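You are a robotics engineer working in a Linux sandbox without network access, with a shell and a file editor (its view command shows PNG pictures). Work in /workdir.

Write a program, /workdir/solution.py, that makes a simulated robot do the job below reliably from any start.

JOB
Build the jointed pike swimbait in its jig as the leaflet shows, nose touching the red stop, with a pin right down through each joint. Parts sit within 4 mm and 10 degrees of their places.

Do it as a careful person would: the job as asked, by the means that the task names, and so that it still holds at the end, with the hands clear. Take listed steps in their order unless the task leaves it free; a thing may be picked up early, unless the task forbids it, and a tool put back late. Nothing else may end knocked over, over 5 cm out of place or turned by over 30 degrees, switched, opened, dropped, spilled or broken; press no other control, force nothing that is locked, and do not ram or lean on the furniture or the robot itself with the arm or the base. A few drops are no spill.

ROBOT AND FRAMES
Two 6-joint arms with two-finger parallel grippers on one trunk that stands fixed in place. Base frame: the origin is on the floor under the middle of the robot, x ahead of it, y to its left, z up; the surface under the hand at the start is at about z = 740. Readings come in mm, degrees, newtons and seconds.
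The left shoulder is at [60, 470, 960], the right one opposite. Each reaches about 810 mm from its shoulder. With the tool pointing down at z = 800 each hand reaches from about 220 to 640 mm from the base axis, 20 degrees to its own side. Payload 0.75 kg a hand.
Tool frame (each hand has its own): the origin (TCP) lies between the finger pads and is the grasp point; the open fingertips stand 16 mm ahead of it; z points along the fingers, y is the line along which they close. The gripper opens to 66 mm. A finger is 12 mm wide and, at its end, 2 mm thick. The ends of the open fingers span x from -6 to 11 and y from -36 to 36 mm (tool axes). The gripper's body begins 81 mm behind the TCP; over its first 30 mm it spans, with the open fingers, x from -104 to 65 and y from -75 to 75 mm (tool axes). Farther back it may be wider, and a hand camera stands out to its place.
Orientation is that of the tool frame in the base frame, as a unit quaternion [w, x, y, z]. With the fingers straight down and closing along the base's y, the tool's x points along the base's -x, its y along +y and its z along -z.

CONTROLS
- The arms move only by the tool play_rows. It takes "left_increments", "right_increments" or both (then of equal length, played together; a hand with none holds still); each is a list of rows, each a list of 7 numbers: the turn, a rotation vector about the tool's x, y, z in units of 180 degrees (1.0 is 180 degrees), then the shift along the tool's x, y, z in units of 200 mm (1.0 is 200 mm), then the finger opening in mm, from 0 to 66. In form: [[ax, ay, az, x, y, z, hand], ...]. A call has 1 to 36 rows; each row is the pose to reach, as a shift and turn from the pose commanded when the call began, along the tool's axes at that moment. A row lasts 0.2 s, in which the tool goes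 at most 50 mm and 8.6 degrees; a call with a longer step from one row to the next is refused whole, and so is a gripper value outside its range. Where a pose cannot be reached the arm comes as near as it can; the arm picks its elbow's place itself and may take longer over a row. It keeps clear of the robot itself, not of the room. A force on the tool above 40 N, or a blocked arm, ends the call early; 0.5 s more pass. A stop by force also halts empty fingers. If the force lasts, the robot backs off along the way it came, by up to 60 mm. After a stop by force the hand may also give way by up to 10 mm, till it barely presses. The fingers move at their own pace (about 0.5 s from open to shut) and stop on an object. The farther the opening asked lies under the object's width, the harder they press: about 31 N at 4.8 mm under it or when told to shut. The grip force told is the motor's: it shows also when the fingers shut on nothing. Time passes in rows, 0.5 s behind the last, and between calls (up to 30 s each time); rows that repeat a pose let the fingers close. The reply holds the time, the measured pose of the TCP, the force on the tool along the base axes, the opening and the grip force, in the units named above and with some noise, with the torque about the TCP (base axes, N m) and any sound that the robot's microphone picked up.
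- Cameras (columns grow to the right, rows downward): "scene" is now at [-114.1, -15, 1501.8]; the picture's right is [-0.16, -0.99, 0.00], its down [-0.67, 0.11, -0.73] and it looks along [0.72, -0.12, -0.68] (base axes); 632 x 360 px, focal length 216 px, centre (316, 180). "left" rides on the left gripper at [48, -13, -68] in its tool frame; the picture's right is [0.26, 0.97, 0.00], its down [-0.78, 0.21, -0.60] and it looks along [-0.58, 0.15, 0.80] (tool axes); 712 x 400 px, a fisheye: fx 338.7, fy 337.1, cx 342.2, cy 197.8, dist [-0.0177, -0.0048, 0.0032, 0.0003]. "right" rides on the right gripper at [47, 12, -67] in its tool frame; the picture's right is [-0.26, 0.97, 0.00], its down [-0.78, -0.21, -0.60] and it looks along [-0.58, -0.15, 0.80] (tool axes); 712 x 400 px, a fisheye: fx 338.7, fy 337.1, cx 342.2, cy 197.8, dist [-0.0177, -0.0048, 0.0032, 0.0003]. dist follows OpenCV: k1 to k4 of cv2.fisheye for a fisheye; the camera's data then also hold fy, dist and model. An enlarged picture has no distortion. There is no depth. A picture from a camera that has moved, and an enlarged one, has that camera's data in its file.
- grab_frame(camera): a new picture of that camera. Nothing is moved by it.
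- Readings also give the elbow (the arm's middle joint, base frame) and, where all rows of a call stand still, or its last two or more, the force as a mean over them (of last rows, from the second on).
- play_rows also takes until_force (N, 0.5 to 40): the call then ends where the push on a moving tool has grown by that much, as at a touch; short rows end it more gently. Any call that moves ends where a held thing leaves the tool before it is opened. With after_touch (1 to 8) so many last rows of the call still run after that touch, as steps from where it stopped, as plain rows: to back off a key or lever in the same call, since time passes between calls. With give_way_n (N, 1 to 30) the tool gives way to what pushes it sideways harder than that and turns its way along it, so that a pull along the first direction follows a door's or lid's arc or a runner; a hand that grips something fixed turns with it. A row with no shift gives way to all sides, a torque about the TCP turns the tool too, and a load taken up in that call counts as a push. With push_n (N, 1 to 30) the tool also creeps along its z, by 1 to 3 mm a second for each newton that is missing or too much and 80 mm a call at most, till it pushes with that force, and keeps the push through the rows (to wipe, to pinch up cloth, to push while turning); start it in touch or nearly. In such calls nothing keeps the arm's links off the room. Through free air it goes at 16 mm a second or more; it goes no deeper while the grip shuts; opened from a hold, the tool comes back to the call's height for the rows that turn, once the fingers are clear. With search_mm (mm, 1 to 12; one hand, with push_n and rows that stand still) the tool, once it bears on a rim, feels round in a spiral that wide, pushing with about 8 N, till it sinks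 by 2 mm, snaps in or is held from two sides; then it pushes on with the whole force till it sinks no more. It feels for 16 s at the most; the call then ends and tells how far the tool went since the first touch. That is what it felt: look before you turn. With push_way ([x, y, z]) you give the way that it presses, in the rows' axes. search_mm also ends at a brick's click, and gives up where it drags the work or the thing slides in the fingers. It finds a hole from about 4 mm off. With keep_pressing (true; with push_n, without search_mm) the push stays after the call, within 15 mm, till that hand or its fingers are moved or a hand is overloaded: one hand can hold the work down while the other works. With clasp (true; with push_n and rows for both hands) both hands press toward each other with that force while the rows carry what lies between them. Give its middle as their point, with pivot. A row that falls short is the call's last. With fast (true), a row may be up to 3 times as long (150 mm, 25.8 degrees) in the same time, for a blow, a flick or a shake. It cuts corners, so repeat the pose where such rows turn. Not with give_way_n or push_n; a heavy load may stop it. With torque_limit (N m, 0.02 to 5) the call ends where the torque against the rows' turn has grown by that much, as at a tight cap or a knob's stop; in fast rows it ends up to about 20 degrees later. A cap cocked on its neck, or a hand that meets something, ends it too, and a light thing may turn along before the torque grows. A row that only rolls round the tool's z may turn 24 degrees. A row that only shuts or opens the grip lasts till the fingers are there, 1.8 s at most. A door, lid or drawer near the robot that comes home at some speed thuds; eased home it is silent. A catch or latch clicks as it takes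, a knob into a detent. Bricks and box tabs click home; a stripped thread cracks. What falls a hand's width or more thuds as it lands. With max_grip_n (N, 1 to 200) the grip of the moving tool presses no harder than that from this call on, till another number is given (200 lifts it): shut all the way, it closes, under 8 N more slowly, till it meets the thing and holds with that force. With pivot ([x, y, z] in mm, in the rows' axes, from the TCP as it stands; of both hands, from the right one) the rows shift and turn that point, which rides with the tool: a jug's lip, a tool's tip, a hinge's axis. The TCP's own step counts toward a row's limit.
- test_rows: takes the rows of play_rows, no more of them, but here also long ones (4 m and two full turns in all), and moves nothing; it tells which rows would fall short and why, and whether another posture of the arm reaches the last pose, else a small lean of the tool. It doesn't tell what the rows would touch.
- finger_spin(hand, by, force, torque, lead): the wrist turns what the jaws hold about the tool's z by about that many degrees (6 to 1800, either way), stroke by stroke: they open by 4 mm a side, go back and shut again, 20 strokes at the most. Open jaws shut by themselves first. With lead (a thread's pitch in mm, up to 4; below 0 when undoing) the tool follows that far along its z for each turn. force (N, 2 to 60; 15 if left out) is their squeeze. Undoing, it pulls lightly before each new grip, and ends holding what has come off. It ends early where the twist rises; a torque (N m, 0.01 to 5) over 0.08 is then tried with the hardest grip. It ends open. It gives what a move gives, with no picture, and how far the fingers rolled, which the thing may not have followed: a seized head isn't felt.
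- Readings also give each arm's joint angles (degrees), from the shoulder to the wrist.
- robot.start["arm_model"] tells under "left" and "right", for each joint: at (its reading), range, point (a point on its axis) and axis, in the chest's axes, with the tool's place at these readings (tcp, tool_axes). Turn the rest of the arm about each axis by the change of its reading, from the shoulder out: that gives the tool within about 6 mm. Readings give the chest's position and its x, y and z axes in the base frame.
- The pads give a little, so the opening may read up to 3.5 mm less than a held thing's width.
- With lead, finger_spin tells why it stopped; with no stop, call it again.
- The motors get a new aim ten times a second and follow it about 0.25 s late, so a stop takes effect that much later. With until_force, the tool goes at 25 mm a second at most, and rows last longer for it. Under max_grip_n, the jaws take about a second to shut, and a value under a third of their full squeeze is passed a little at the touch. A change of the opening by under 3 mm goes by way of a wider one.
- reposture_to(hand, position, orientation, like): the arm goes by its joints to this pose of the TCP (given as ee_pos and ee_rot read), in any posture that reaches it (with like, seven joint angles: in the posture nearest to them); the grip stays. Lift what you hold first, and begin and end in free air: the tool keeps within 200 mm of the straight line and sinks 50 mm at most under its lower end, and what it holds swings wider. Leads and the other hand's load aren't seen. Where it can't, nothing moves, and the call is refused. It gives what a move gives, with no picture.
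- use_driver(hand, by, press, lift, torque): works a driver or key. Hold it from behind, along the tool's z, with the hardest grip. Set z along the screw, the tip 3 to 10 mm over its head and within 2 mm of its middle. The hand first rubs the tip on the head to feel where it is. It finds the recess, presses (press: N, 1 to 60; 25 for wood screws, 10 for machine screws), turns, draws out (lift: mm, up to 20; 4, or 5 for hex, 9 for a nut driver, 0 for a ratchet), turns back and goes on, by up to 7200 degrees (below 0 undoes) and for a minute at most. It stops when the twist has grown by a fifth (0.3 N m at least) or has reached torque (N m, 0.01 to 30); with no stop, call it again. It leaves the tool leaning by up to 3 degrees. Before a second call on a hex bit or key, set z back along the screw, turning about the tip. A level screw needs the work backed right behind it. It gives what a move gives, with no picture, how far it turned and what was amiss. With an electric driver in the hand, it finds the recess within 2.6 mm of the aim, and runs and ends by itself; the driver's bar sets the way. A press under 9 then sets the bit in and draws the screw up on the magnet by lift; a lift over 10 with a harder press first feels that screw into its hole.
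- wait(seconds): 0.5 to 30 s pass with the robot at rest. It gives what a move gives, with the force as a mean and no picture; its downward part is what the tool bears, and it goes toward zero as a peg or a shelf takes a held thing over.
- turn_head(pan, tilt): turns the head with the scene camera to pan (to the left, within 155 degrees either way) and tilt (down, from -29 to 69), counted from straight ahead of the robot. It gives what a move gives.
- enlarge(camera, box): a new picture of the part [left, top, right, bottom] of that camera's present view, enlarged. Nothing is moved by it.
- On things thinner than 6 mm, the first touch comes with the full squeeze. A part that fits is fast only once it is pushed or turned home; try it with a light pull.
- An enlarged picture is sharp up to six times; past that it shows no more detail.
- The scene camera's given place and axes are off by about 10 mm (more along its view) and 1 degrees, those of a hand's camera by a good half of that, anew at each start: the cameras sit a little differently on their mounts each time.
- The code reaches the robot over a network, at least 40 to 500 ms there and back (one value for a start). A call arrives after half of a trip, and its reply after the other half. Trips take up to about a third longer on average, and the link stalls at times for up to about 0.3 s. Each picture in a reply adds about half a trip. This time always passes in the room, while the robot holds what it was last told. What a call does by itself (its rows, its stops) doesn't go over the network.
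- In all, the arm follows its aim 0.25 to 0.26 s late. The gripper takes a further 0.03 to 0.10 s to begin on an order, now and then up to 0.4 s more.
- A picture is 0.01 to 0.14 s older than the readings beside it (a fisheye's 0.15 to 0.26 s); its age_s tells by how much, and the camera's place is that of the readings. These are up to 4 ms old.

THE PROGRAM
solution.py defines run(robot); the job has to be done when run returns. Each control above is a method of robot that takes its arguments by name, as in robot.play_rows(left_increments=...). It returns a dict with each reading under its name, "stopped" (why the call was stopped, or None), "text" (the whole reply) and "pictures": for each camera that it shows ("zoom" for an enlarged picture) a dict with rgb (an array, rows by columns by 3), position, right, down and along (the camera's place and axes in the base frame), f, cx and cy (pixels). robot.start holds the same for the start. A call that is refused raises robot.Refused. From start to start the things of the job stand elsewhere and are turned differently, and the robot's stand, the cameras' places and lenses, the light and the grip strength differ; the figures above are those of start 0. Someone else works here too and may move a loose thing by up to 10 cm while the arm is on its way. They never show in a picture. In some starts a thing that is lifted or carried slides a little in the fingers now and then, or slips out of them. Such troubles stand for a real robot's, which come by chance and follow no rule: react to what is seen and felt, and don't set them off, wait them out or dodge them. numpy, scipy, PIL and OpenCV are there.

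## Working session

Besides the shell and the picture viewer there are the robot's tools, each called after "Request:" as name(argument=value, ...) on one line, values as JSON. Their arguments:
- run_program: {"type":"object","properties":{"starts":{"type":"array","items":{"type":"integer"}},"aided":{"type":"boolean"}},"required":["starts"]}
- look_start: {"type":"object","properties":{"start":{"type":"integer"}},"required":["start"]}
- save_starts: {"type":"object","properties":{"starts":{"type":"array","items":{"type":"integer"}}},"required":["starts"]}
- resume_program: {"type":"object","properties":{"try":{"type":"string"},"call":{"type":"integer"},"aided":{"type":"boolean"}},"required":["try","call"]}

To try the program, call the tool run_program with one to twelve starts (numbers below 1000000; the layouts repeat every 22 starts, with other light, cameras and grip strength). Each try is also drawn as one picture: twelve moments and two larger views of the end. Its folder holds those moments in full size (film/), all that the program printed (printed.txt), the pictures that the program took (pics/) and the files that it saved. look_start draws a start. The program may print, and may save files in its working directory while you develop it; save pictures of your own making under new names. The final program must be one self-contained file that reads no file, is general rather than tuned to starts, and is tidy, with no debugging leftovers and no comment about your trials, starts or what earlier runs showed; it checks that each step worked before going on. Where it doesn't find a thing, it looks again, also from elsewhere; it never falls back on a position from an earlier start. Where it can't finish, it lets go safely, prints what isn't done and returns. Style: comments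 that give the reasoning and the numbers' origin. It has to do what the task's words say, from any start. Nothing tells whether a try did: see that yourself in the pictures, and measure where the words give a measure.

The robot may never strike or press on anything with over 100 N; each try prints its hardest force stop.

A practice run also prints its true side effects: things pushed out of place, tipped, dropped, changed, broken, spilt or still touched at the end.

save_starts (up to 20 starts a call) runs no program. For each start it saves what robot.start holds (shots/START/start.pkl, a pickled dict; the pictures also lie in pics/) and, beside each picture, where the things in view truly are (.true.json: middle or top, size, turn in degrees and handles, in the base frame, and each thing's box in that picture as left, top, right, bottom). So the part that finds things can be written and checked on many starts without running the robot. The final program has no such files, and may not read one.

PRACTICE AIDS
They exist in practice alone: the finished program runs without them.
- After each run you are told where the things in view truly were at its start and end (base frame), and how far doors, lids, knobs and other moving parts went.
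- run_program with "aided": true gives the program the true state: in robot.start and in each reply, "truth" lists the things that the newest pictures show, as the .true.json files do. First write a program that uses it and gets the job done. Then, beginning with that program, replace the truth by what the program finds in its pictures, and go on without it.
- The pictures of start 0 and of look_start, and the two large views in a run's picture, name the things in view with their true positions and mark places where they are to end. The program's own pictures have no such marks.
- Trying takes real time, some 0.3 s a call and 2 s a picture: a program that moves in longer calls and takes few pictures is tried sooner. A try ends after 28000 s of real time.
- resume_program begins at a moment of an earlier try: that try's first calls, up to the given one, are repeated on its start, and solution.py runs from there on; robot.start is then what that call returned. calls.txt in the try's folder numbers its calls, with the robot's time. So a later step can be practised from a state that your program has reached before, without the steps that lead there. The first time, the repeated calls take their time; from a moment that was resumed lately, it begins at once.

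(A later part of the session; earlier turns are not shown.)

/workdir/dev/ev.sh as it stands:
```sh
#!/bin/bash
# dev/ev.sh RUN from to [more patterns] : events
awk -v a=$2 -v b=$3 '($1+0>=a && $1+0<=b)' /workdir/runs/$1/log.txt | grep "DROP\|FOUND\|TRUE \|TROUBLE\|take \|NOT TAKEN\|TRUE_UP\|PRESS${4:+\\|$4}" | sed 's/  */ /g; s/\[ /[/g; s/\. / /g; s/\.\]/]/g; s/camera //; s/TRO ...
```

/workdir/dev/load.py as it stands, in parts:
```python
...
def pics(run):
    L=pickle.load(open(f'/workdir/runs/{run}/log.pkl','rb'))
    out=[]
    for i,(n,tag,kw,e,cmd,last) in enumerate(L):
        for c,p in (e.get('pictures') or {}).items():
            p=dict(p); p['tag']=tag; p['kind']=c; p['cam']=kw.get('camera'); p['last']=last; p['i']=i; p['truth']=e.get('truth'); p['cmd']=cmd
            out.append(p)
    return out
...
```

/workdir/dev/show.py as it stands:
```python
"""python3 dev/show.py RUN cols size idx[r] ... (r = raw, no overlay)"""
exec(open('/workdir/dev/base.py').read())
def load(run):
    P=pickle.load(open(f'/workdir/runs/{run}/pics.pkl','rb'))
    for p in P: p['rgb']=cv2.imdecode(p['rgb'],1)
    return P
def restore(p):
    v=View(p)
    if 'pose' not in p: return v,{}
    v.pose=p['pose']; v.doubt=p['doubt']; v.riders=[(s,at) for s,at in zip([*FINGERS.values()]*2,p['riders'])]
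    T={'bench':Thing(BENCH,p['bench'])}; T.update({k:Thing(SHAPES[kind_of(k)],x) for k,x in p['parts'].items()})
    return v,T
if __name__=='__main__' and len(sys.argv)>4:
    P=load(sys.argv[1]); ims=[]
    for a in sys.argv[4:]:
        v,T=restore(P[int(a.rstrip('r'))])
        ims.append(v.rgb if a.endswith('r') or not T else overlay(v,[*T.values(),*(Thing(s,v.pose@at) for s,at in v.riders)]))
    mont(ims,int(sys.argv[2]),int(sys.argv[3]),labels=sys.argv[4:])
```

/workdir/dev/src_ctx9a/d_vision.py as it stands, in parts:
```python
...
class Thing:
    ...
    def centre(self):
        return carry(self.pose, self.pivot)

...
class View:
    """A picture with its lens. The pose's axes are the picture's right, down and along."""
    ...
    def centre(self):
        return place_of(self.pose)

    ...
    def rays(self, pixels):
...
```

View /workdir/pics/m.png

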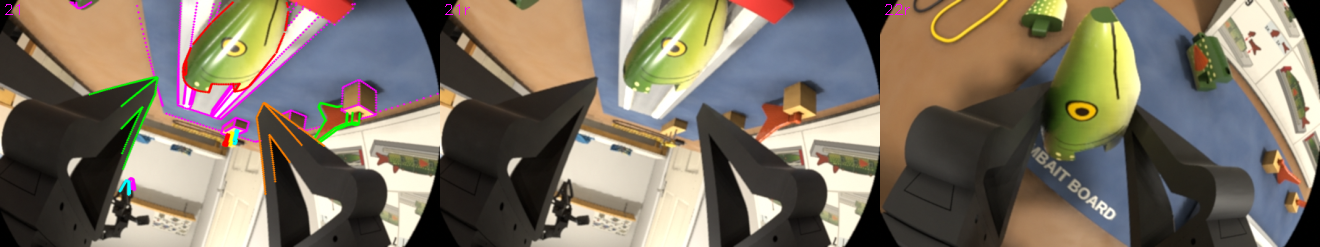

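```bash
cd /workdir && ls runs/033_start91/film | head -20; dev/ev.sh 033_start88 1 1100 | grep -n "pin" | head -50 | cut -d: -f2-; echo; dev/ev.sh 033_start89 200 700 "identify\|PROUD" | head -24
```

```text
00_0s.png
01_33s.png
02_72s.png
03_94s.png
04_168s.png
05_211s.png
06_336s.png
07_420s.png
08_583s.png
09_722s.png
10_941s.png
11_1035s.png
191  take pin 1 right at [0 0 -3] tilt 50 up
210  DROP pin 1 [75.3 -17.1 95.8] r[0.8 2.1 159.5]
213  ! the pin 1 has slipped out of the right hand
223  ! the pin 1 is not in its hole
226  TRUE hinge pin [310 74 72] y1 t1; hinge pin [350 74 3] y0 t3; hinge pin [385 74 3] y0 t3; hinge pin [217 33 107] y-146 t84; h
244  FOUND pin 1 [71.8 -55 -18.6]
244  TRUE hinge pin [310 74 72] y1 t1; hinge pin [350 74 3] y0 t3; hinge pin [385 74 3] y0 t3; hinge pin [217 33 107] y-146 t84; h
244  take pin 1 left at [0 0 -14] tilt 3 down
268  take pin 1 left at [0 0 -3] tilt 35 up
411  take pin 2 right at [0 0 -3] tilt 40 up
429  DROP pin 2 [108 4.3 98.3] r[0.1 -1.5 161.3]
432  ! the pin 2 has slipped out of the right hand
442  ! the pin 2 is not in its hole
461  TRUE hinge pin [310 73 72] y1 t1; hinge pin [346 76 66] y1 t3; hinge pin [385 73 3] y0 t4; hinge pin [217 32 107] y-146 t84; 
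500  FOUND pin 2 [89.6 54.6 -15.5]
500  TRUE hinge pin [310 73 72] y1 t1; hinge pin [346 76 66] y1 t3; hinge pin [385 73 3] y0 t4; hinge pin [217 32 107] y-146 t84; 
500  take pin 2 left at [0 0 -14] tilt 20 down
533  take pin 2 left at [0 0 -3] tilt 35 up
654  take pin 3 right at [0 0 -3] tilt 35 up
678  DROP pin 3 [163.2 21.6 97.9] r[0.3 -0.2 158.8]
681  ! the pin 3 has slipped out of the right hand
692  ! the pin 3 is not in its hole
696  TRUE hinge pin [310 73 72] y1 t1; hinge pin [346 76 66] y1 t3; hinge pin [382 74 66] y0 t4; hinge pin [217 32 107] y-146 t84;
740  FOUND pin 3 [154.5 49.4 -15.3]
740  TRUE hinge pin [310 73 72] y1 t1; hinge pin [346 76 66] y1 t3; hinge pin [382 74 66] y0 t4; hinge pin [217 32 107] y-146 t84;
740  ! no hand can bring the pin 3 to its place
746  ! the pin 3 is not in its hole
750  TRUE hinge pin [310 73 72] y1 t1; hinge pin [346 76 66] y1 t3; hinge pin [382 74 66] y0 t4; hinge pin [217 32 107] y-146 t84;
796  FOUND pin 3 [154.3 49.5 -15.4]
796  TRUE hinge pin [310 73 72] y1 t1; hinge pin [346 76 66] y1 t3; hinge pin [382 74 66] y0 t4; hinge pin [217 32 107] y-146 t84;
796  ! no hand can bring the pin 3 to its place
802  ! the pin 3 is not in its hole
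806  TRUE hinge pin [310 73 72] y1 t1; hinge pin [346 76 66] y1 t3; hinge pin [382 74 66] y0 t4; hinge pin [217 32 107] y-146 t84;
847  FOUND pin 3 [154.3 49.5 -15.3]
847  TRUE hinge pin [310 73 72] y1 t1; hinge pin [346 76 66] y1 t3; hinge pin [382 74 66] y0 t4; hinge pin [217 32 107] y-146 t84;
847  ! no hand can bring the pin 3 to its place
854  ! the pin 3 is not in its hole
857  TRUE hinge pin [310 73 72] y1 t1; hinge pin [346 76 66] y1 t3; hinge pin [382 74 66] y0 t4; hinge pin [217 32 107] y-146 t84;
904  FOUND pin 3 [154.8 49.4 -15.4]
904  TRUE hinge pin [310 73 72] y1 t1; hinge pin [346 76 66] y1 t3; hinge pin [382 74 66] y0 t4; hinge pin [217 32 107] y-146 t84;
904  ! no hand can bring the pin 3 to its place
911  ! the pin 3 is not in its hole
914  TRUE hinge pin [310 73 72] y1 t1; hinge pin [346 76 66] y1 t3; hinge pin [382 74 66] y0 t4; hinge pin [217 32 107] y-146 t84;
936  FOUND pin 3 [358.9 86.6 -6.6]
936  TRUE hinge pin [310 73 72] y1 t1; hinge pin [346 76 66] y1 t3; hinge pin [382 74 66] y0 t4; hinge pin [217 32 107] y-146 t84;
936  ! no hand can bring the pin 3 to its place
944  ! the pin 3 is not in its hole
948  TRUE hinge pin [310 73 72] y1 t1; hinge pin [346 76 66] y1 t3; hinge pin [382 74 66] y0 t4; hinge pin [217 32 107] y-146 t84;
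981  FOUND pin 3 [313.2 86 -14 ]
981  TRUE hinge pin [310 73 72] y1 t1; hinge pin [346 76 66] y1 t3; hinge pin [382 74 66] y0 t4; hinge pin [217 32 107] y-146 t84;

202  PROUD pin 1 None [45] 0.48 [68.4 -1.9 46.4] r[-0.4 -0.1 0.1]
205  PROUD pin 1 None [47] 0.34 [68.4 -2 46.4] r[-0.1 0 -0.1]
205  ! the pin 1 is not in its hole
205  TRUE_UP chest {}
205  take chest left at [33 0 22] tilt 20 up
225  TRUE hinge pin [318 76 66] y2 t2; hinge pin [351 74 3] y0 t3; hinge pin [386 74 3] y0 t3; hinge pin [70 -2 83] y71 t0; hinge 
228  identify [55] [325.4 72.2 -14.3] r[0.35 pin 1 centre [318.4 61.4 -1.9] yaw -96 tilt 100
232  identify [56, 57] [312.3 64.9 -5.8] r[0.23 pin 1 centre [315.5 60.2 0.4] yaw -92 tilt 97
232  identify [56, 57] [317.4 78.6 -5.8] r[0.17 pin 1 centre [316.2 75.2 -6.1] yaw -46 tilt 94
232  identify [57, 56] [311.6 64.2 -5.8] r[0.15 pin 1 centre [320.3 64.4 -15.6] yaw 88 tilt 81
232  identify [57, 56] [319.4 77.8 -5.8] r[0.14 pin 1 centre [315 58.3 2.4] yaw -96 tilt 98
232  identify [57, 56] [329.8 64 -5.8] r[0.14 pin 1 centre [320.9 62.8 -11.6] yaw -95 tilt 73
232  identify [55] [370.9 72.4 -14.3] r[0.41 pin 1 centre [359 65.8 -5.6] yaw 99 tilt 102
236  identify [58, 59] [395.1 64.7 -10.1] r[0.30 pin 1 centre [383.7 64.6 -15.1] yaw 93 tilt 83
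236  identify [58, 59] [383.4 81.7 -10.1] r[0.28 pin 1 centre [380.5 60.6 -0.1] yaw 94 tilt 101
236  identify [58, 59] [376.1 66 -10.1] r[0.27 pin 1 centre [382.9 60.9 -1 ] yaw -95 tilt 99
236  identify [59, 58] [379.5 79.3 -10.1] r[0.23 pin 1 centre [376.1 60.1 25.5] yaw -36 tilt 104
236  identify [59, 58] [397.6 64.5 -10.1] r[0.29 pin 1 centre [384.5 63 -10.9] yaw 86 tilt 73
236  identify [55] [320.1 87.5 -14.3] r[0.27 pin 1 centre [335.2 62.9 -0.7] yaw 85 tilt 87
236  identify [55] [398.7 71.1 -14.3] r[0.39 pin 1 centre [387.1 66.1 -3.7] yaw 102 tilt 103
240  identify [60, 61] [394.4 64.4 -8.4] r[0.31 pin 1 centre [384.3 64.4 -12.9] yaw -86 tilt 90
242  identify [62] [321.1 74.2 -14.3] r[0.14 pin 1 centre [334.8 60.1 -1 ] yaw 81 tilt 74
242  identify [62] [67.5 131.6 -14.3] r[0.27 pin 1 centre [88 109.6 14.1] yaw -83 tilt 99
242  identify [62] [196.4 116.8 -14.3] r[0.31 pin 1 centre [195.9 104.2 2 ] yaw -89 tilt 89
```

```bash
cd /workdir && dev/ev.sh 033_start89 200 700 | grep -v TRUE | head; grep -h "identify.*pin" runs/033_start8[89]/log.txt | sed -E 's/.*identify (\[[0-9, ]*\]).* (0\.[0-9]+) pin . centre +(\[[^]]*\]).*/\2 \1 \3/; s/  */ /g' | sort -r | awk '$1>0.42' | awk '{printf "%s; ", $0}' | cut -c1-2600; python3 - <<'EOF'
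import cv2,pickle,numpy as np
a=cv2.imread('/workdir/runs/033_start91/film/11_1035s.png'); print(a.shape)
P=pickle.load(open('/workdir/runs/033_start91/pics.pkl','rb')); L=[p for p in P if p['cam']=='scene' and 145<p['call']<165]
ims=[a]+[cv2.imdecode(p['rgb'],1)[...,::-1] for p in L[:1]+L[3:5]]
ims=[cv2.resize(i,(632,360)) for i in ims]
cv2.imwrite('/workdir/pics/m.png',np.vstack([np.hstack(ims[:2]),np.hstack(ims[2:4])]))
EOF
```

```text
205  ! the pin 1 is not in its hole
205  take chest left at [33 0 22] tilt 20 up
330  FOUND pin 1 [192.7 132.2 -15.8]
330  ! no hand can bring the pin 1 to its place
339  ! the pin 1 is not in its hole
510  ! the pin 1 is nowhere to be seen
516  ! the pin 1 is not in its hole
526  FOUND pin 1 [382.2 63.4 -12.2]
526  ! no hand can bring the pin 1 to its place
534  ! the pin 1 is not in its hole
0.78 [99] [194.6 136.4 -14.7]; 0.76 [125] [ 60.8 134.9 -14.5]; 0.75 [155] [178.9 137.4 -14.8]; 0.74 [228] [181.7 135.4 -14.8]; 0.74 [211] [ 58. 137.6 -14.7]; 0.69 [337] [376. 93.1 -14.7]; 0.69 [185] [134.3 45.1 -5.7]; 0.67 [203] [376. 93.2 -14.7]; 0.67 [169] [699.9 38.9 -26.2]; 0.66 [137] [190.6 135.4 -14.9]; 0.65 [82] [193.2 127.3 -11.6]; 0.65 [223] [190.8 133.5 -14.5]; 0.65 [211] [321. 95.7 -14.2]; 0.65 [211] [193.2 128.5 -15.1]; 0.65 [125] [193.4 126.7 -14.5]; 0.64 [293] [375.9 93.1 -14.7]; 0.64 [232] [375.9 93.2 -14.7]; 0.64 [205] [374.8 95.3 -15. ]; 0.63 [347] [325.4 95.7 -15.1]; 0.63 [347] [321.4 96.2 -14.7]; 0.63 [309] [376. 93.1 -14.7]; 0.63 [168] [376. 93.1 -14.7]; 0.62 [262] [375.8 92.5 -14.7]; 0.61 [61, 60] [ 71.8 -55. -18.6]; 0.60 [211] [353.7 99. -14.8]; 0.60 [159] [105.9 152.2 -14.8]; 0.59 [228] [201. 139.6 -14.3]; 0.59 [119] [321.2 95. -14.3]; 0.58 [321, 320] [313.2 86. -14. ]; 0.58 [223] [278.8 -76.3 -20.7]; 0.57 [242] [321.5 96.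 -15.1]; 0.57 [232] [371.6 92.3 -13.4]; 0.57 [142] [200.2 140.6 -14.3]; 0.57 [122, 123] [ 89.6 54.6 -15.5]; 0.56 [93] [218. 131.7 -14.8]; 0.56 [270] [323. 95.5 -15.2]; 0.56 [119] [ 90.2 53.4 -14.2]; 0.55 [337] [371.8 92.1 -13.4]; 0.55 [275] [154.9 48.9 -14.8]; 0.55 [203] [371.7 92.3 -13.4]; 0.55 [137] [275.1 -77.4 -17.8]; 0.54 [309] [371.6 92.3 -13.4]; 0.54 [262] [371.6 92.3 -13.4]; 0.53 [352] [155.1 48.6 -14.8]; 0.53 [178] [327.6 95.8 -15.1]; 0.53 [168] [371.7 92.3 -13.4]; 0.52 [174] [-316.4 141.8 -26.2]; 0.51 [228] [370.2 98.1 -14.9]; 0.51 [178] [350.6 99.1 -14.8]; 0.50 [57] [145.5 -79.6 -16.2]; 0.48 [86] [-21.7 -78.3 -15.4]; 0.48 [66] [373.6 95.6 -15. ]; 0.48 [216] [136.5 43. -4.8]; 0.47 [242] [155.1 48.8 -14.8]; 0.47 [218, 217] [154.3 49.5 -15.4]; 0.47 [178] [341. 97.5 -14.7]; 0.47 [119] [375.1 93.3 -15. ]; 0.46 [344] [ 8.6 -76.9 -21.5]; 0.46 [317] [321. 93.6 -15.3]; 0.46 [245, 246] [154.3 49.5 -15.3]; 0.46 [217, 218] [154.3 49.5 -15.4]; 0.46 [130] [21.5 7.9 19.6]; 0.46 [110] [386. 65.3 -5.5]; 0.45 [317] [344.4 97. -14.8]; 0.45 [276, 277] [154.8 49.4 -15.4]; 0.45 [159] [182.3 104.1 3.1]; 0.45 [142] [369.9 97.8 -14.7]; 0.45 [100, 101] [192.7 132.2 -15.8]; 0.44 [66] [335. 95.7 -15. ]; 0.44 [353, 354] [154.1 49.5 -15.3]; 0.44 [187, 186] [154.5 49.4 -15.3]; 0.44 [186, 187] [154.5 49.4 -15.3]; 0.43 [265] [359.4 66.1 -5.5]; 0.43 [220] [21. 10.1 1.3]; 0.43 [113] [195.5 146. -14.9]; 
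(400, 640, 3)
```

View /workdir/pics/m.png

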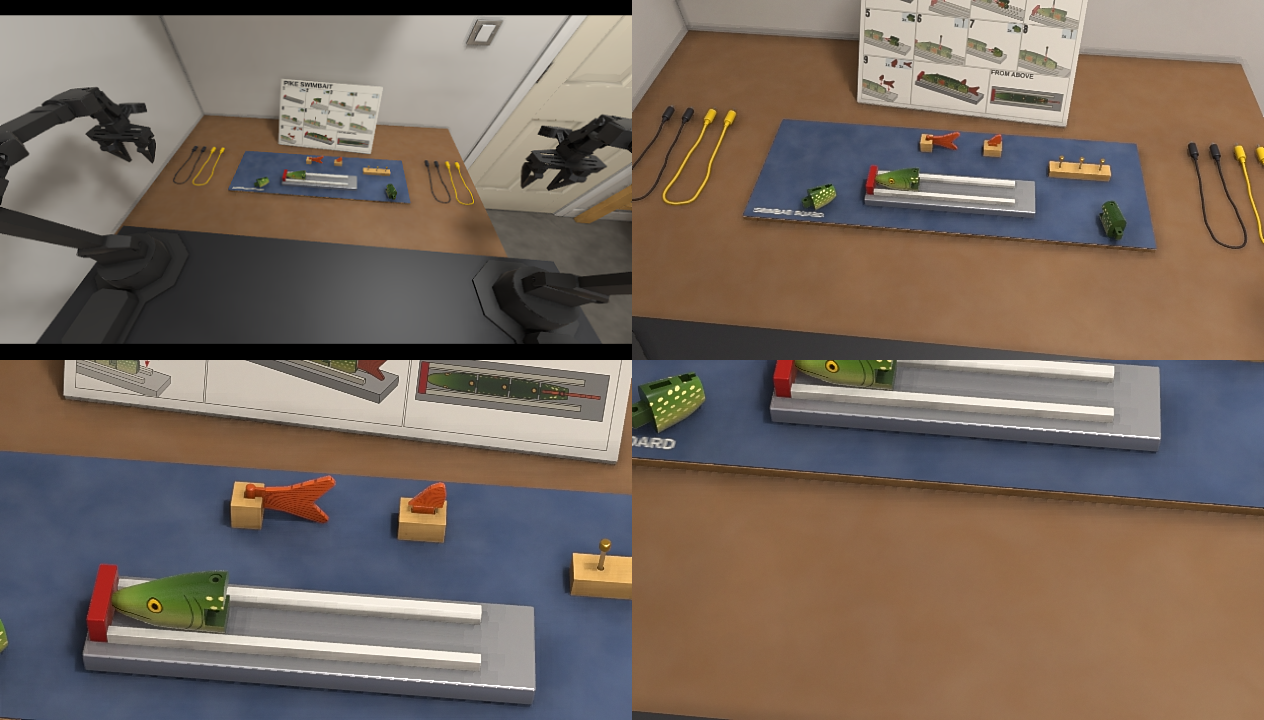

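```bash
cd /workdir && cat > /tmp/d.py <<'EOF'
exec(open('/workdir/dev/show.py').read().split("\nif __name__")[0])
P=load('033_start89'); seen={}
for i,p in enumerate(P):
    if p['call']>190:
        for t in p['truth'] or []:
            if 'pin' in t['name']: seen.setdefault(tuple(np.round(t['centre']))+(round(t['tilt']),),[]).append((i,p['cam'][0]))
for k,v in seen.items(): print(np.array(k),len(v),v[:6])
P=load('033_start91'); v=View(P[0]); im=v.rgb.astype(int).sum(2); 
for u in (200,300,400):
    col=v.rgb[:,u].astype(int); r=next(r for r in range(359,100,-1) if col[r,0]-col[r,2]>25); ray=v.rays([u,r+.5])
    print(u,r,[(x,round(float(v.centre[2]+ray[2]*(x-v.centre[0])/ray[0]))) for x in (150,160,170,180)])
EOF
python3 /tmp/d.py; dev/ev.sh 033_start89 165 204
```

```text
[483. 107. 852.   0.] 1 [(43, 'r')]
[ 559. -174.  772.    3.] 215 [(43, 'r'), (44, 'l'), (45, 'l'), (46, 'l'), (47, 'l'), (51, 's')]
[ 559. -209.  772.    3.] 208 [(43, 'r'), (44, 'l'), (46, 'l'), (47, 'l'), (51, 's'), (53, 's')]
[494. 154. 772.  87.] 132 [(44, 'l'), (45, 'l'), (46, 'l'), (47, 'l'), (48, 'l'), (49, 'l')]
200 237 [(150, 892), (160, 870), (170, 848), (180, 826)]
300 246 [(150, 888), (160, 866), (170, 844), (180, 822)]
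400 255 [(150, 884), (160, 862), (170, 840), (180, 817)]
175  take pin 1 right at [0 0 -3] tilt 55 down
192  DROP pin 1 [41.5 17.9 122.9] r[-0 -0.1 160.3]
195  ! the pin 1 has slipped out of the right hand
```

```bash
cd /workdir && wc -l src/*.py && ls dev
```

```text
   104 src/a_geometry.py
   182 src/b_shape.py
   131 src/c_parts.py
   256 src/d_vision.py
   371 src/e_arm.py
   133 src/f_find.py
   280 src/g_plan.py
   500 src/h_hands.py
   407 src/i_job.py
  2364 total
_resume.py
a5.py
a5b.py
base.py
build.py
dbg.py
e1.py
e2.py
e3.py
e4.py
e5.py
e6.py
ev.sh
f1.py
f2.py
f3.py
f4.py
f5.py
f6.py
f7.py
f8.py
g1.py
g2.py
g3.py
g4.py
g5.py
lg.sh
lib.py
load.py
log.py
mock.py
mock_extra.py
mont.py
mv.py
params.json
plot.py
poses005.pkl
res.py
shapes_p.py
show.py
sm.sh
src_ctx4
src_ctx5
src_ctx6
src_ctx7
src_ctx9a
sub.py
t1.py
t10.py
t2.py
t7.py
t8.py
t9.py
x1.py
x2.py
x3.py
x4.py
x5.py
x6.py
x7.py
x8.py
y1.py
```

```bash
cd /workdir && cat src/g_plan.py
```

```text
# ---------------------------------------------------------------------------------------------
# Planning: what is in the way, which grasps serve, and where a camera gets a clear view.
# ---------------------------------------------------------------------------------------------


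class Room:
    """What is believed to be where."""

    def __init__(self, bench, arms):
        self.bench, self.arms, self.parts = bench, arms, {}
        # The leaflet stands at least 25 mm behind the board and leans back; the robot has a base plate.
        self.scenery = [Thing(plain_box(-200, 450, 0, 60, 0, 300), bench.pose @ pose([0, 186, -28], turn(X, -18))),
                        Thing(plain_box(-300, 185, -650, 650, 700, 840), np.eye(4))]
        self.unknown = []  # boxes round what has been sighted but not made out yet

    @property
    def things(self):
        return [self.bench, *self.parts.values()]

    def gaps(self, centres, radii, ignore=()):
        """The least gap between some balls and the room, counted up to 30 mm, for stacks of balls."""
        radii = np.broadcast_to(radii, centres.shape[:-1])
        gaps = np.minimum(centres[..., 2] - TABLE_Z - radii, 30)
        for thing in self.things + self.scenery + self.unknown:
            if thing not in ignore:
                local = carry(inverse(thing.pose), centres)
                near = np.maximum(thing.shape.low - local, local - thing.shape.high).max(-1) - radii < gaps
                gaps[near] = np.minimum(gaps[near], thing.shape.distance(local[near]) - radii[near])
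        return gaps.min(-1)

    def other_than(self, arm):
        return next(other for other in self.arms if other is not arm)

    def gaps_to_other(self, arm, tools):
        """The least gap between the arm, at each of some poses, and the other arm where it is."""
        other = self.other_than(arm)
        (mine, my_radii), (its, its_radii) = arm.balls(tools, OPEN, True), other.balls(other.tool, other.width, True)
        gaps = cdist(mine.reshape(-1, 3), its) - its_radii
        return (gaps.min(1).reshape(mine.shape[:-1]) - my_radii).min(-1)

    def route(self, arm, goal):
        """Rows of joint angles to a pose: straight in the joints, lifted over what is in the way."""
        start, end = arm.joints(arm.reading), arm.joints(arm.reading_for(goal))
        drawn_in = [0, -25, 25, 0, 0, 0]  # the shoulder back and the elbow bent
        shares = np.linspace(0, 1, 61)
        hump = np.minimum(1, 1.5 * np.sin(np.pi * shares))
        ways = sorted(itertools.product((0, 25, 50, 80, 120), (0, 0.3, 0.6, 1)), key=lambda way: way[0] + 90 * way[1])
        for steepness, (lift, draw) in itertools.product((0, 1), ways):
            # A steep way leaves and arrives straight up and down.
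            progress = shares - steepness * np.sin(2 * np.pi * shares) / (2 * np.pi)
            readings = shifted(arm.chain(start + np.outer(progress, end - start) + draw * np.outer(hump, drawn_in))[2],
                               lift * np.outer(hump, Z))
            angles, tools = arm.joints(readings), arm.truth_of(readings)
            gaps = self.gaps(*arm.balls(tools, arm.width, True), [arm.held])
            gaps = np.minimum(gaps, self.gaps_to_other(arm, tools) - 10)
            if arm.held:
                gaps = np.minimum(gaps, self.gaps(carry(tools @ arm.grip, arm.held.shape.surface[::6]), 1, [arm.held]))
            # Under way the arm trails its command, so it needs more room than at either end.
            needed = np.minimum(22, np.minimum(gaps[0] + 60 * shares, gaps[-1] + 60 * shares[::-1]) - 2)
            limit = min(0, *arm.freedom(angles[[0, -1]])) - 0.1
            if np.all(gaps > needed) and arm.freedom(angles).min() > limit and abs(np.diff(angles, axis=0)).max() < 15:
                rows = np.maximum(norm(np.diff(place_of(tools), axis=0)) / 44, angle_between(tools[1:], tools[:-1]) / 7.6)
                rows = np.r_[0, np.cumsum(rows + 1e-6)]
                # Half a row at the start, and a half and a quarter at the end, ease the arm in and out.
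                steps = np.r_[0.5, np.ones(int(rows[-1])), 0.5, 0.25]
                at = np.cumsum(steps) * rows[-1] / steps.sum()
                return np.transpose([np.interp(at, rows, column) for column in angles.T])
        return None

    def strain(self, arm, tools):
        """A cost for being near the ends of the joints' ranges; infinite out of reach."""
        angles = arm.joints(arm.reading_for(tools, 2))
        freedom = arm.freedom(angles)
        stretch = (55 / np.maximum(angles[..., 2], 20)) ** 3  # a stretched arm lands less exactly
        return np.where(freedom > 1.5, 20 / np.maximum(freedom, 1.5) + stretch, np.inf)

    def viewpoints(self, arm, points, across=None, slant=55):
        """Poses from which the hand's camera sees some points, best first: looking so many degrees
        aslant, and across another view if that is given."""
        heading, tilt, roll, upward, distance = grid(range(0, 360, 15), (0, 20, 40, 55), (0, 60, -60, 120, -120, 180),
                                                     (0, 12, 24), (150, 190, 240))
        axes = turn(Z, heading) @ turn(Y, -tilt) @ DOWN @ turn(Z, roll)
        sights = (axes @ axes_of(arm.mount) @ turn(X, upward))[..., 2]
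        eyes = points.mean(0) - sights * distance[:, None]
        tools = pose(eyes - axes @ place_of(arm.mount), axes)
        travel = abs(arm.joints(tools) - arm.joints(arm.reading)).max(-1)
        cost = self.strain(arm, tools) + distance / 40 + travel / 60 + ((angle_of(sights, -Z) - slant) / 20) ** 2
        if across is not None:
            cost += 10 * (unit(sights * [1, 1, 0]) @ unit(across * [1, 1, 0])) ** 2
        other = self.other_than(arm)
        blockers, radii = other.balls(other.tool, other.width, True)
        for index in np.argsort(cost)[:min(400, np.isfinite(cost).sum())]:
            tool, eye = tools[index], eyes[index]
            arm.lens.pose = tool @ arm.mount
            # The other hand needs room to rise.
            if (not arm.lens.shows(points, 25).all() or self.gaps(*arm.balls(tool, OPEN, True)) < 15
                    or self.gaps_to_other(arm, shifted(tool, np.outer([0, -35], Z))).min() < 30):
                continue
            lines = points[:, None] + np.linspace(0.05, 1, 40)[:, None] * (eye - points[:, None])
            covers = [*arm.fingers(tool), *(thing for thing in self.things if thing.distance(points).min() > 6)]
            if (cdist(lines.reshape(-1, 3), blockers) > radii).all() and not any(c.hides(points, eye).any() for c in covers):
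                yield tool


# A way to hold a part: the tool's pose in the part's frame, the width held and the point held. A makeshift,
# with which the part can be moved but not built in, has a fee.
Grasp = collections.namedtuple('Grasp', 'pose width point fee')


def grasps_at(point, depth, closing, width, pitches, fee=0):
    """Grasps of a point at a depth along the fingers, pitched about the closing axis, either way round."""
    along = Y if closing is Z else -Z
    unpitched = np.array([np.cross(closing, along), closing, along]).T
    axes = [turn(closing, pitch) @ unpitched * [side, side, 1] for side in (1, -1) for pitch in pitches]
    return [Grasp(pose(point - tool @ [PADS[0], 0, depth], tool), width, np.array(point, float), fee) for tool in axes]


def segment_grasps(flank_x, flank_width, back_x, back_height):
    """Across the flanks where they are widest, or across back and underside, near the centre of mass."""
    return (grasps_at([flank_x, 0, 22], 11, Y, flank_width, range(0, 360, 10))
            + grasps_at([back_x, 0, back_height / 2], 12, Z, back_height, range(0, 360, 10)))


GRASPS = {
    'head': segment_grasps(47, 26.3, 55, 40.3),
    'chest': segment_grasps(33, 27.8, 33, 44.4),
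    'belly': segment_grasps(30, 27.2, 30, 44.4),
    'tail': segment_grasps(27, 23.0, 24, 40.5),
    'pin': grasps_at([0, 0, -PIN_HEAD / 2], 12.5, Y, 7.2, range(-60, -20, 5)),
    'tail fin': [grasp for point in ([16, 0, 2], [24, 0, 2], [34, 0, 3], [45, 0, 13])
                 for grasp in grasps_at(point, 11, Y, 3.7, range(-65, 70, 5))]
    # The bead is round, so the fingers may turn about it till they come near the neck.
    + [grasp._replace(pose=pose(axes=turn(Z, yaw)) @ grasp.pose) for yaw in (-16, -8, 0, 8, 16)
       for grasp in grasps_at([-0.5, 0, 7], 12.5, Y, 6.5, range(-50, -20, 5))],
    'dorsal fin': grasps_at([4, 0, 10], 12, Y, 3.5, range(-65, 70, 5)),
}


def tip_grasps(point, height, closing, width, upright, tilts, fee):
    """Grasps of a thin, lying part at a point so high over the ground, which the fingers' corners just clear.
    upright is the pitch at which the fingers stand straight down."""
    depths = 16 + (5.1 * np.sin(np.radians(np.abs(tilts))) - height + 0.5) / np.cos(np.radians(tilts))
    return [grasp for tilt, depth in zip(tilts, depths)
            for grasp in grasps_at(point, depth, closing, width, [upright + tilt], fee)]


def spare_grasps(kind):
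    """More grasps for a part that has fallen: a segment anywhere along it, a pin or fin with the very tips."""
    if kind == 'pin':
        # Closing on the shaft, the fingers turn a pin that lies askew between them.
        return tip_grasps([0, 0, -PIN_HEAD / 2], 3.6, Y, 7.2, -90, [25, 30, 35], 0) + [
            grasp._replace(pose=turned_about(grasp.pose, turn(X, yaw), grasp.point))
            for (z, height), yaw in itertools.product(((-14, 2.9), (-22, 2.6), (-30, 2.2)), range(-45, 50, 15))
            for grasp in tip_grasps([0, 0, z], height, Y, 3.5, -90, range(-45, 50, 15), 1 + (yaw / 25) ** 2)]
    if kind == 'tail fin':
        return [grasp for upright in (0, 180) for grasp in tip_grasps([14, 0, 0], 2.8, Z, 18, upright, range(-40, 50, 10), 1)]
    if kind == 'dorsal fin':
        return [grasp for upright in (-90, 90) for grasp in tip_grasps([0, 0, -9], 1.7, X, 14.6, upright, range(-40, 50, 10), 1)]
    shape, grasps = SHAPES[kind], []
    for x in np.arange(20 if kind == 'head' else 6, shape.high[0] - 2, 9):
        section = shape.surface[abs(shape.surface[:, 0] - x) < 3]
        point, (_, width, height) = [x, 0, (section.min(0) + section.max(0))[2] / 2], np.ptp(section, axis=0)
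        fee = 1 + ((x - GRASPS[kind][0].point[0]) / 20) ** 2  # far from the centre of mass it may swing
        grasps += grasps_at(point, 13, Z, height, range(0, 360, 15), fee)
        if shape.holds(np.array([point]) + [3, width / 3, 0]).all():  # not in the gap of the fork
            grasps += grasps_at(point, 13, Y, width, range(0, 360, 15), fee)
    return grasps


def wide_enough(width):
    return min(OPEN, width + 16)


class Station:
    """A place at which a part is taken or left: the part's poses there, any of which will do at its fee.
    The hand comes from rise mm above. At a pick-up the fingers may also come askew, since the part turns
    as they close. sights are points of the part that have to be steered there by eye. A part that
    slides along its z axis in a socket locks if it is held far from that axis; lever mm cost 1."""

    def __init__(self, poses, fees=0.0, askew=((0, 0),), rise=52.0, sights=None, lever=np.inf):
        self.poses, self.askew = np.reshape(poses, (-1, 4, 4)), np.array(askew, float)
        self.fees, self.rise, self.sights, self.lever = fees * np.ones(len(self.poses)), rise, sights, lever

    def rate(self, room, arm, part, grasps):
        """For each grasp the cost of its best tool pose here, and that pose."""
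        holds, widths = np.array([grasp.pose for grasp in grasps]), np.array([grasp.width for grasp in grasps])
        lean, twist = self.askew.T
        skew = pose(PADS) @ pose(axes=turn(X, lean) @ turn(Z, twist)) @ pose(-PADS)
        tools = (self.poses[None, :, None] @ holds[:, None, None] @ skew).reshape(len(grasps), -1, 4, 4)
        tilt = angle_of(tools[..., :3, 2], -Z)
        cost = (tilt / 35) ** 2 + np.add.outer(self.fees, norm(self.askew) / 4 + (norm(self.askew) / 8) ** 2).ravel()
        cost += np.array([[grasp.fee + (norm(grasp.point[:2]) / self.lever) ** 2] for grasp in grasps])
        if self.rise:
            cost[(tilt > 66) | (abs(tools[..., 2, 1]) > 0.45)] = np.inf
        for height in (0, self.rise):
            usable = np.isfinite(cost)
            cost[usable] += room.strain(arm, shifted(tools[usable], height * Z)) * (0.5 if self.sights is None else 1.5)
        # Only each grasp's best few poses are worth the test for room.
        cost[cost > np.sort(cost, 1)[:, :12][:, -1:]] = np.inf
        for width in np.unique(widths):
            usable = np.isfinite(cost) & (widths == width)[:, None]
            if usable.any():
                way_in = shifted(tools[usable][:, None], np.outer([0, 0.25, 0.5, 1], self.rise * Z))
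                centres, radii = arm.balls(way_in, wide_enough(width))
                # The fingers come down beside the part, but the hand's body has to clear the part too.
                body = carry(inverse(self.poses[0]), centres[..., -len(BODY_BALLS):, :])
                gap = np.minimum(room.gaps(centres, radii, [part]), (part.shape.distance(body) - BODY_BALLS[:, 3]).min(-1)).min(-1)
                cost[usable] += np.where(gap > -0.8, 8 / np.maximum(1 + gap, 0.2), np.inf)
        if self.sights is not None:
            for index, grasp in enumerate(grasps):
                arm.lens.pose = grasp.pose @ arm.mount
                cost[index] += 12 * (1 - arm.lens.unhidden(self.sights, arm.fingers(grasp.pose, grasp.width)).mean())
        best = cost.argmin(1)
        return cost[np.arange(len(cost)), best], tools[np.arange(len(cost)), best]


def relays(room, part, rests):
    """Free, level spots at which a part can be put down to be taken anew, by the other hand or another way."""
    spots = [[352, y, 0] for y in range(-180, 360, 60)]
    spots += [carry(room.bench.pose, [x, y, 0]) * [1, 1, 0] for x in (-160, -90, 400) for y in (-20, 50)]
    ground, spots = Ground([thing for thing in room.things if thing is not part]), np.array(spots, float)
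    x, y = grid(*[np.arange(-60, 61, 5)] * 2)
    around = np.c_[x, y, 0 * x]
    heights = ground.under(spots[:, None] + around)
    spots = spots[(np.ptp(heights[:, norm(around) < 42], axis=1) < 1) & (heights[:, norm(around) < 62].max(1) < BOARD_Z + 1)]
    ways = np.array([turn(Z, yaw) @ rest for rest in rests for yaw in range(0, 360, 30)])
    return [Station(pose(spot + height * Z - axes @ part.shape.centre, axes))
            for spot, row in zip(spots, ground.resting(part.shape, ways, spots)) for axes, height in zip(ways, row)]


def meetings(room):
    """Poses in the air at which a part can go from hand to hand; near the jig, so that both hands see it."""
    return [Station(pose([room.bench.centre[0] - 70, y, CHANNEL_Z + 110], turn(Z, yaw)), rise=0.0)
            for y in (-40, 20, 80) for yaw in (-105, -90, -75, 75, 90, 105)]


def clashes(arm, grasps):
    """A cost for each pair of grasps that two hands hold at once; infinite where they would touch."""
    centres, radii = map(np.array, zip(*(arm.balls(grasp.pose, grasp.width + 8) for grasp in grasps)))
    gaps = np.array([((cdist(centres.reshape(-1, 3), mine) - radii[0]).min(1).reshape(radii.shape) - radii).min(1)
                     for mine in centres])
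    return np.where(gaps > 5, 30 / np.maximum(gaps, 5), np.inf)


class Ways:
    """The cheapest ways of a part to its goal, over up to three of some other stations: those on the
    ground, where any hand may take it anew, and those in the air, where the other hand takes it."""

    def __init__(self, room, part, grasps, goal, others):
        self.room, self.part, self.grasps, self.stations = room, part, grasps, [goal, *others]
        rated = [[station.rate(room, arm, part, grasps) for station in self.stations] for arm in room.arms]
        # All of these go by arm, station and grasp.
        costs, self.tools = (np.array([[pair[k] for pair in row] for row in rated]) for k in (0, 1))
        costs[:, 0, [grasp.fee > 0 for grasp in grasps]] = np.inf
        in_air = np.array([station.rise == 0 for station in self.stations])
        self.clashes = clashes(room.arms[0], grasps) if in_air.any() else np.zeros((len(grasps),) * 2)
        self.leaving = np.where(np.arange(len(self.stations))[:, None] == 0, costs, np.inf)
        for _ in range(3):
            self.taking = costs + self.leaving.min(1)[:, None]
            after = np.broadcast_to(20 + self.taking.min((0, 2))[:, None], costs.shape).copy()
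            after[:, in_air] = (self.taking[::-1, in_air, None] + self.clashes).min(-1)
            after[:, 0] = 0
            self.leaving = costs + after

    def pick_up(self, start):
        """From a station: the cost, the hand that takes the part, its grasp and its tool's pose."""
        costs, tools = zip(*(start.rate(self.room, arm, self.part, self.grasps) for arm in self.room.arms))
        costs = costs + self.leaving.min(1)
        hand, grasp = np.unravel_index(costs.argmin(), costs.shape)
        return costs.min(), self.room.arms[hand], self.grasps[grasp], tools[hand][grasp]

    def next_stop(self, arm):
        """For a hand that has the last grasp: the cost, the next station, the tool's pose there, and
        the other hand's grasp in case it takes the part there."""
        hand = self.room.arms.index(arm)
        stop = self.leaving[hand, :, -1].argmin()
        grasp = self.grasps[(self.taking[1 - hand, stop] + self.clashes[-1]).argmin()]
        return self.leaving[hand, stop, -1], self.stations[stop], self.tools[hand, stop, -1], grasp
```

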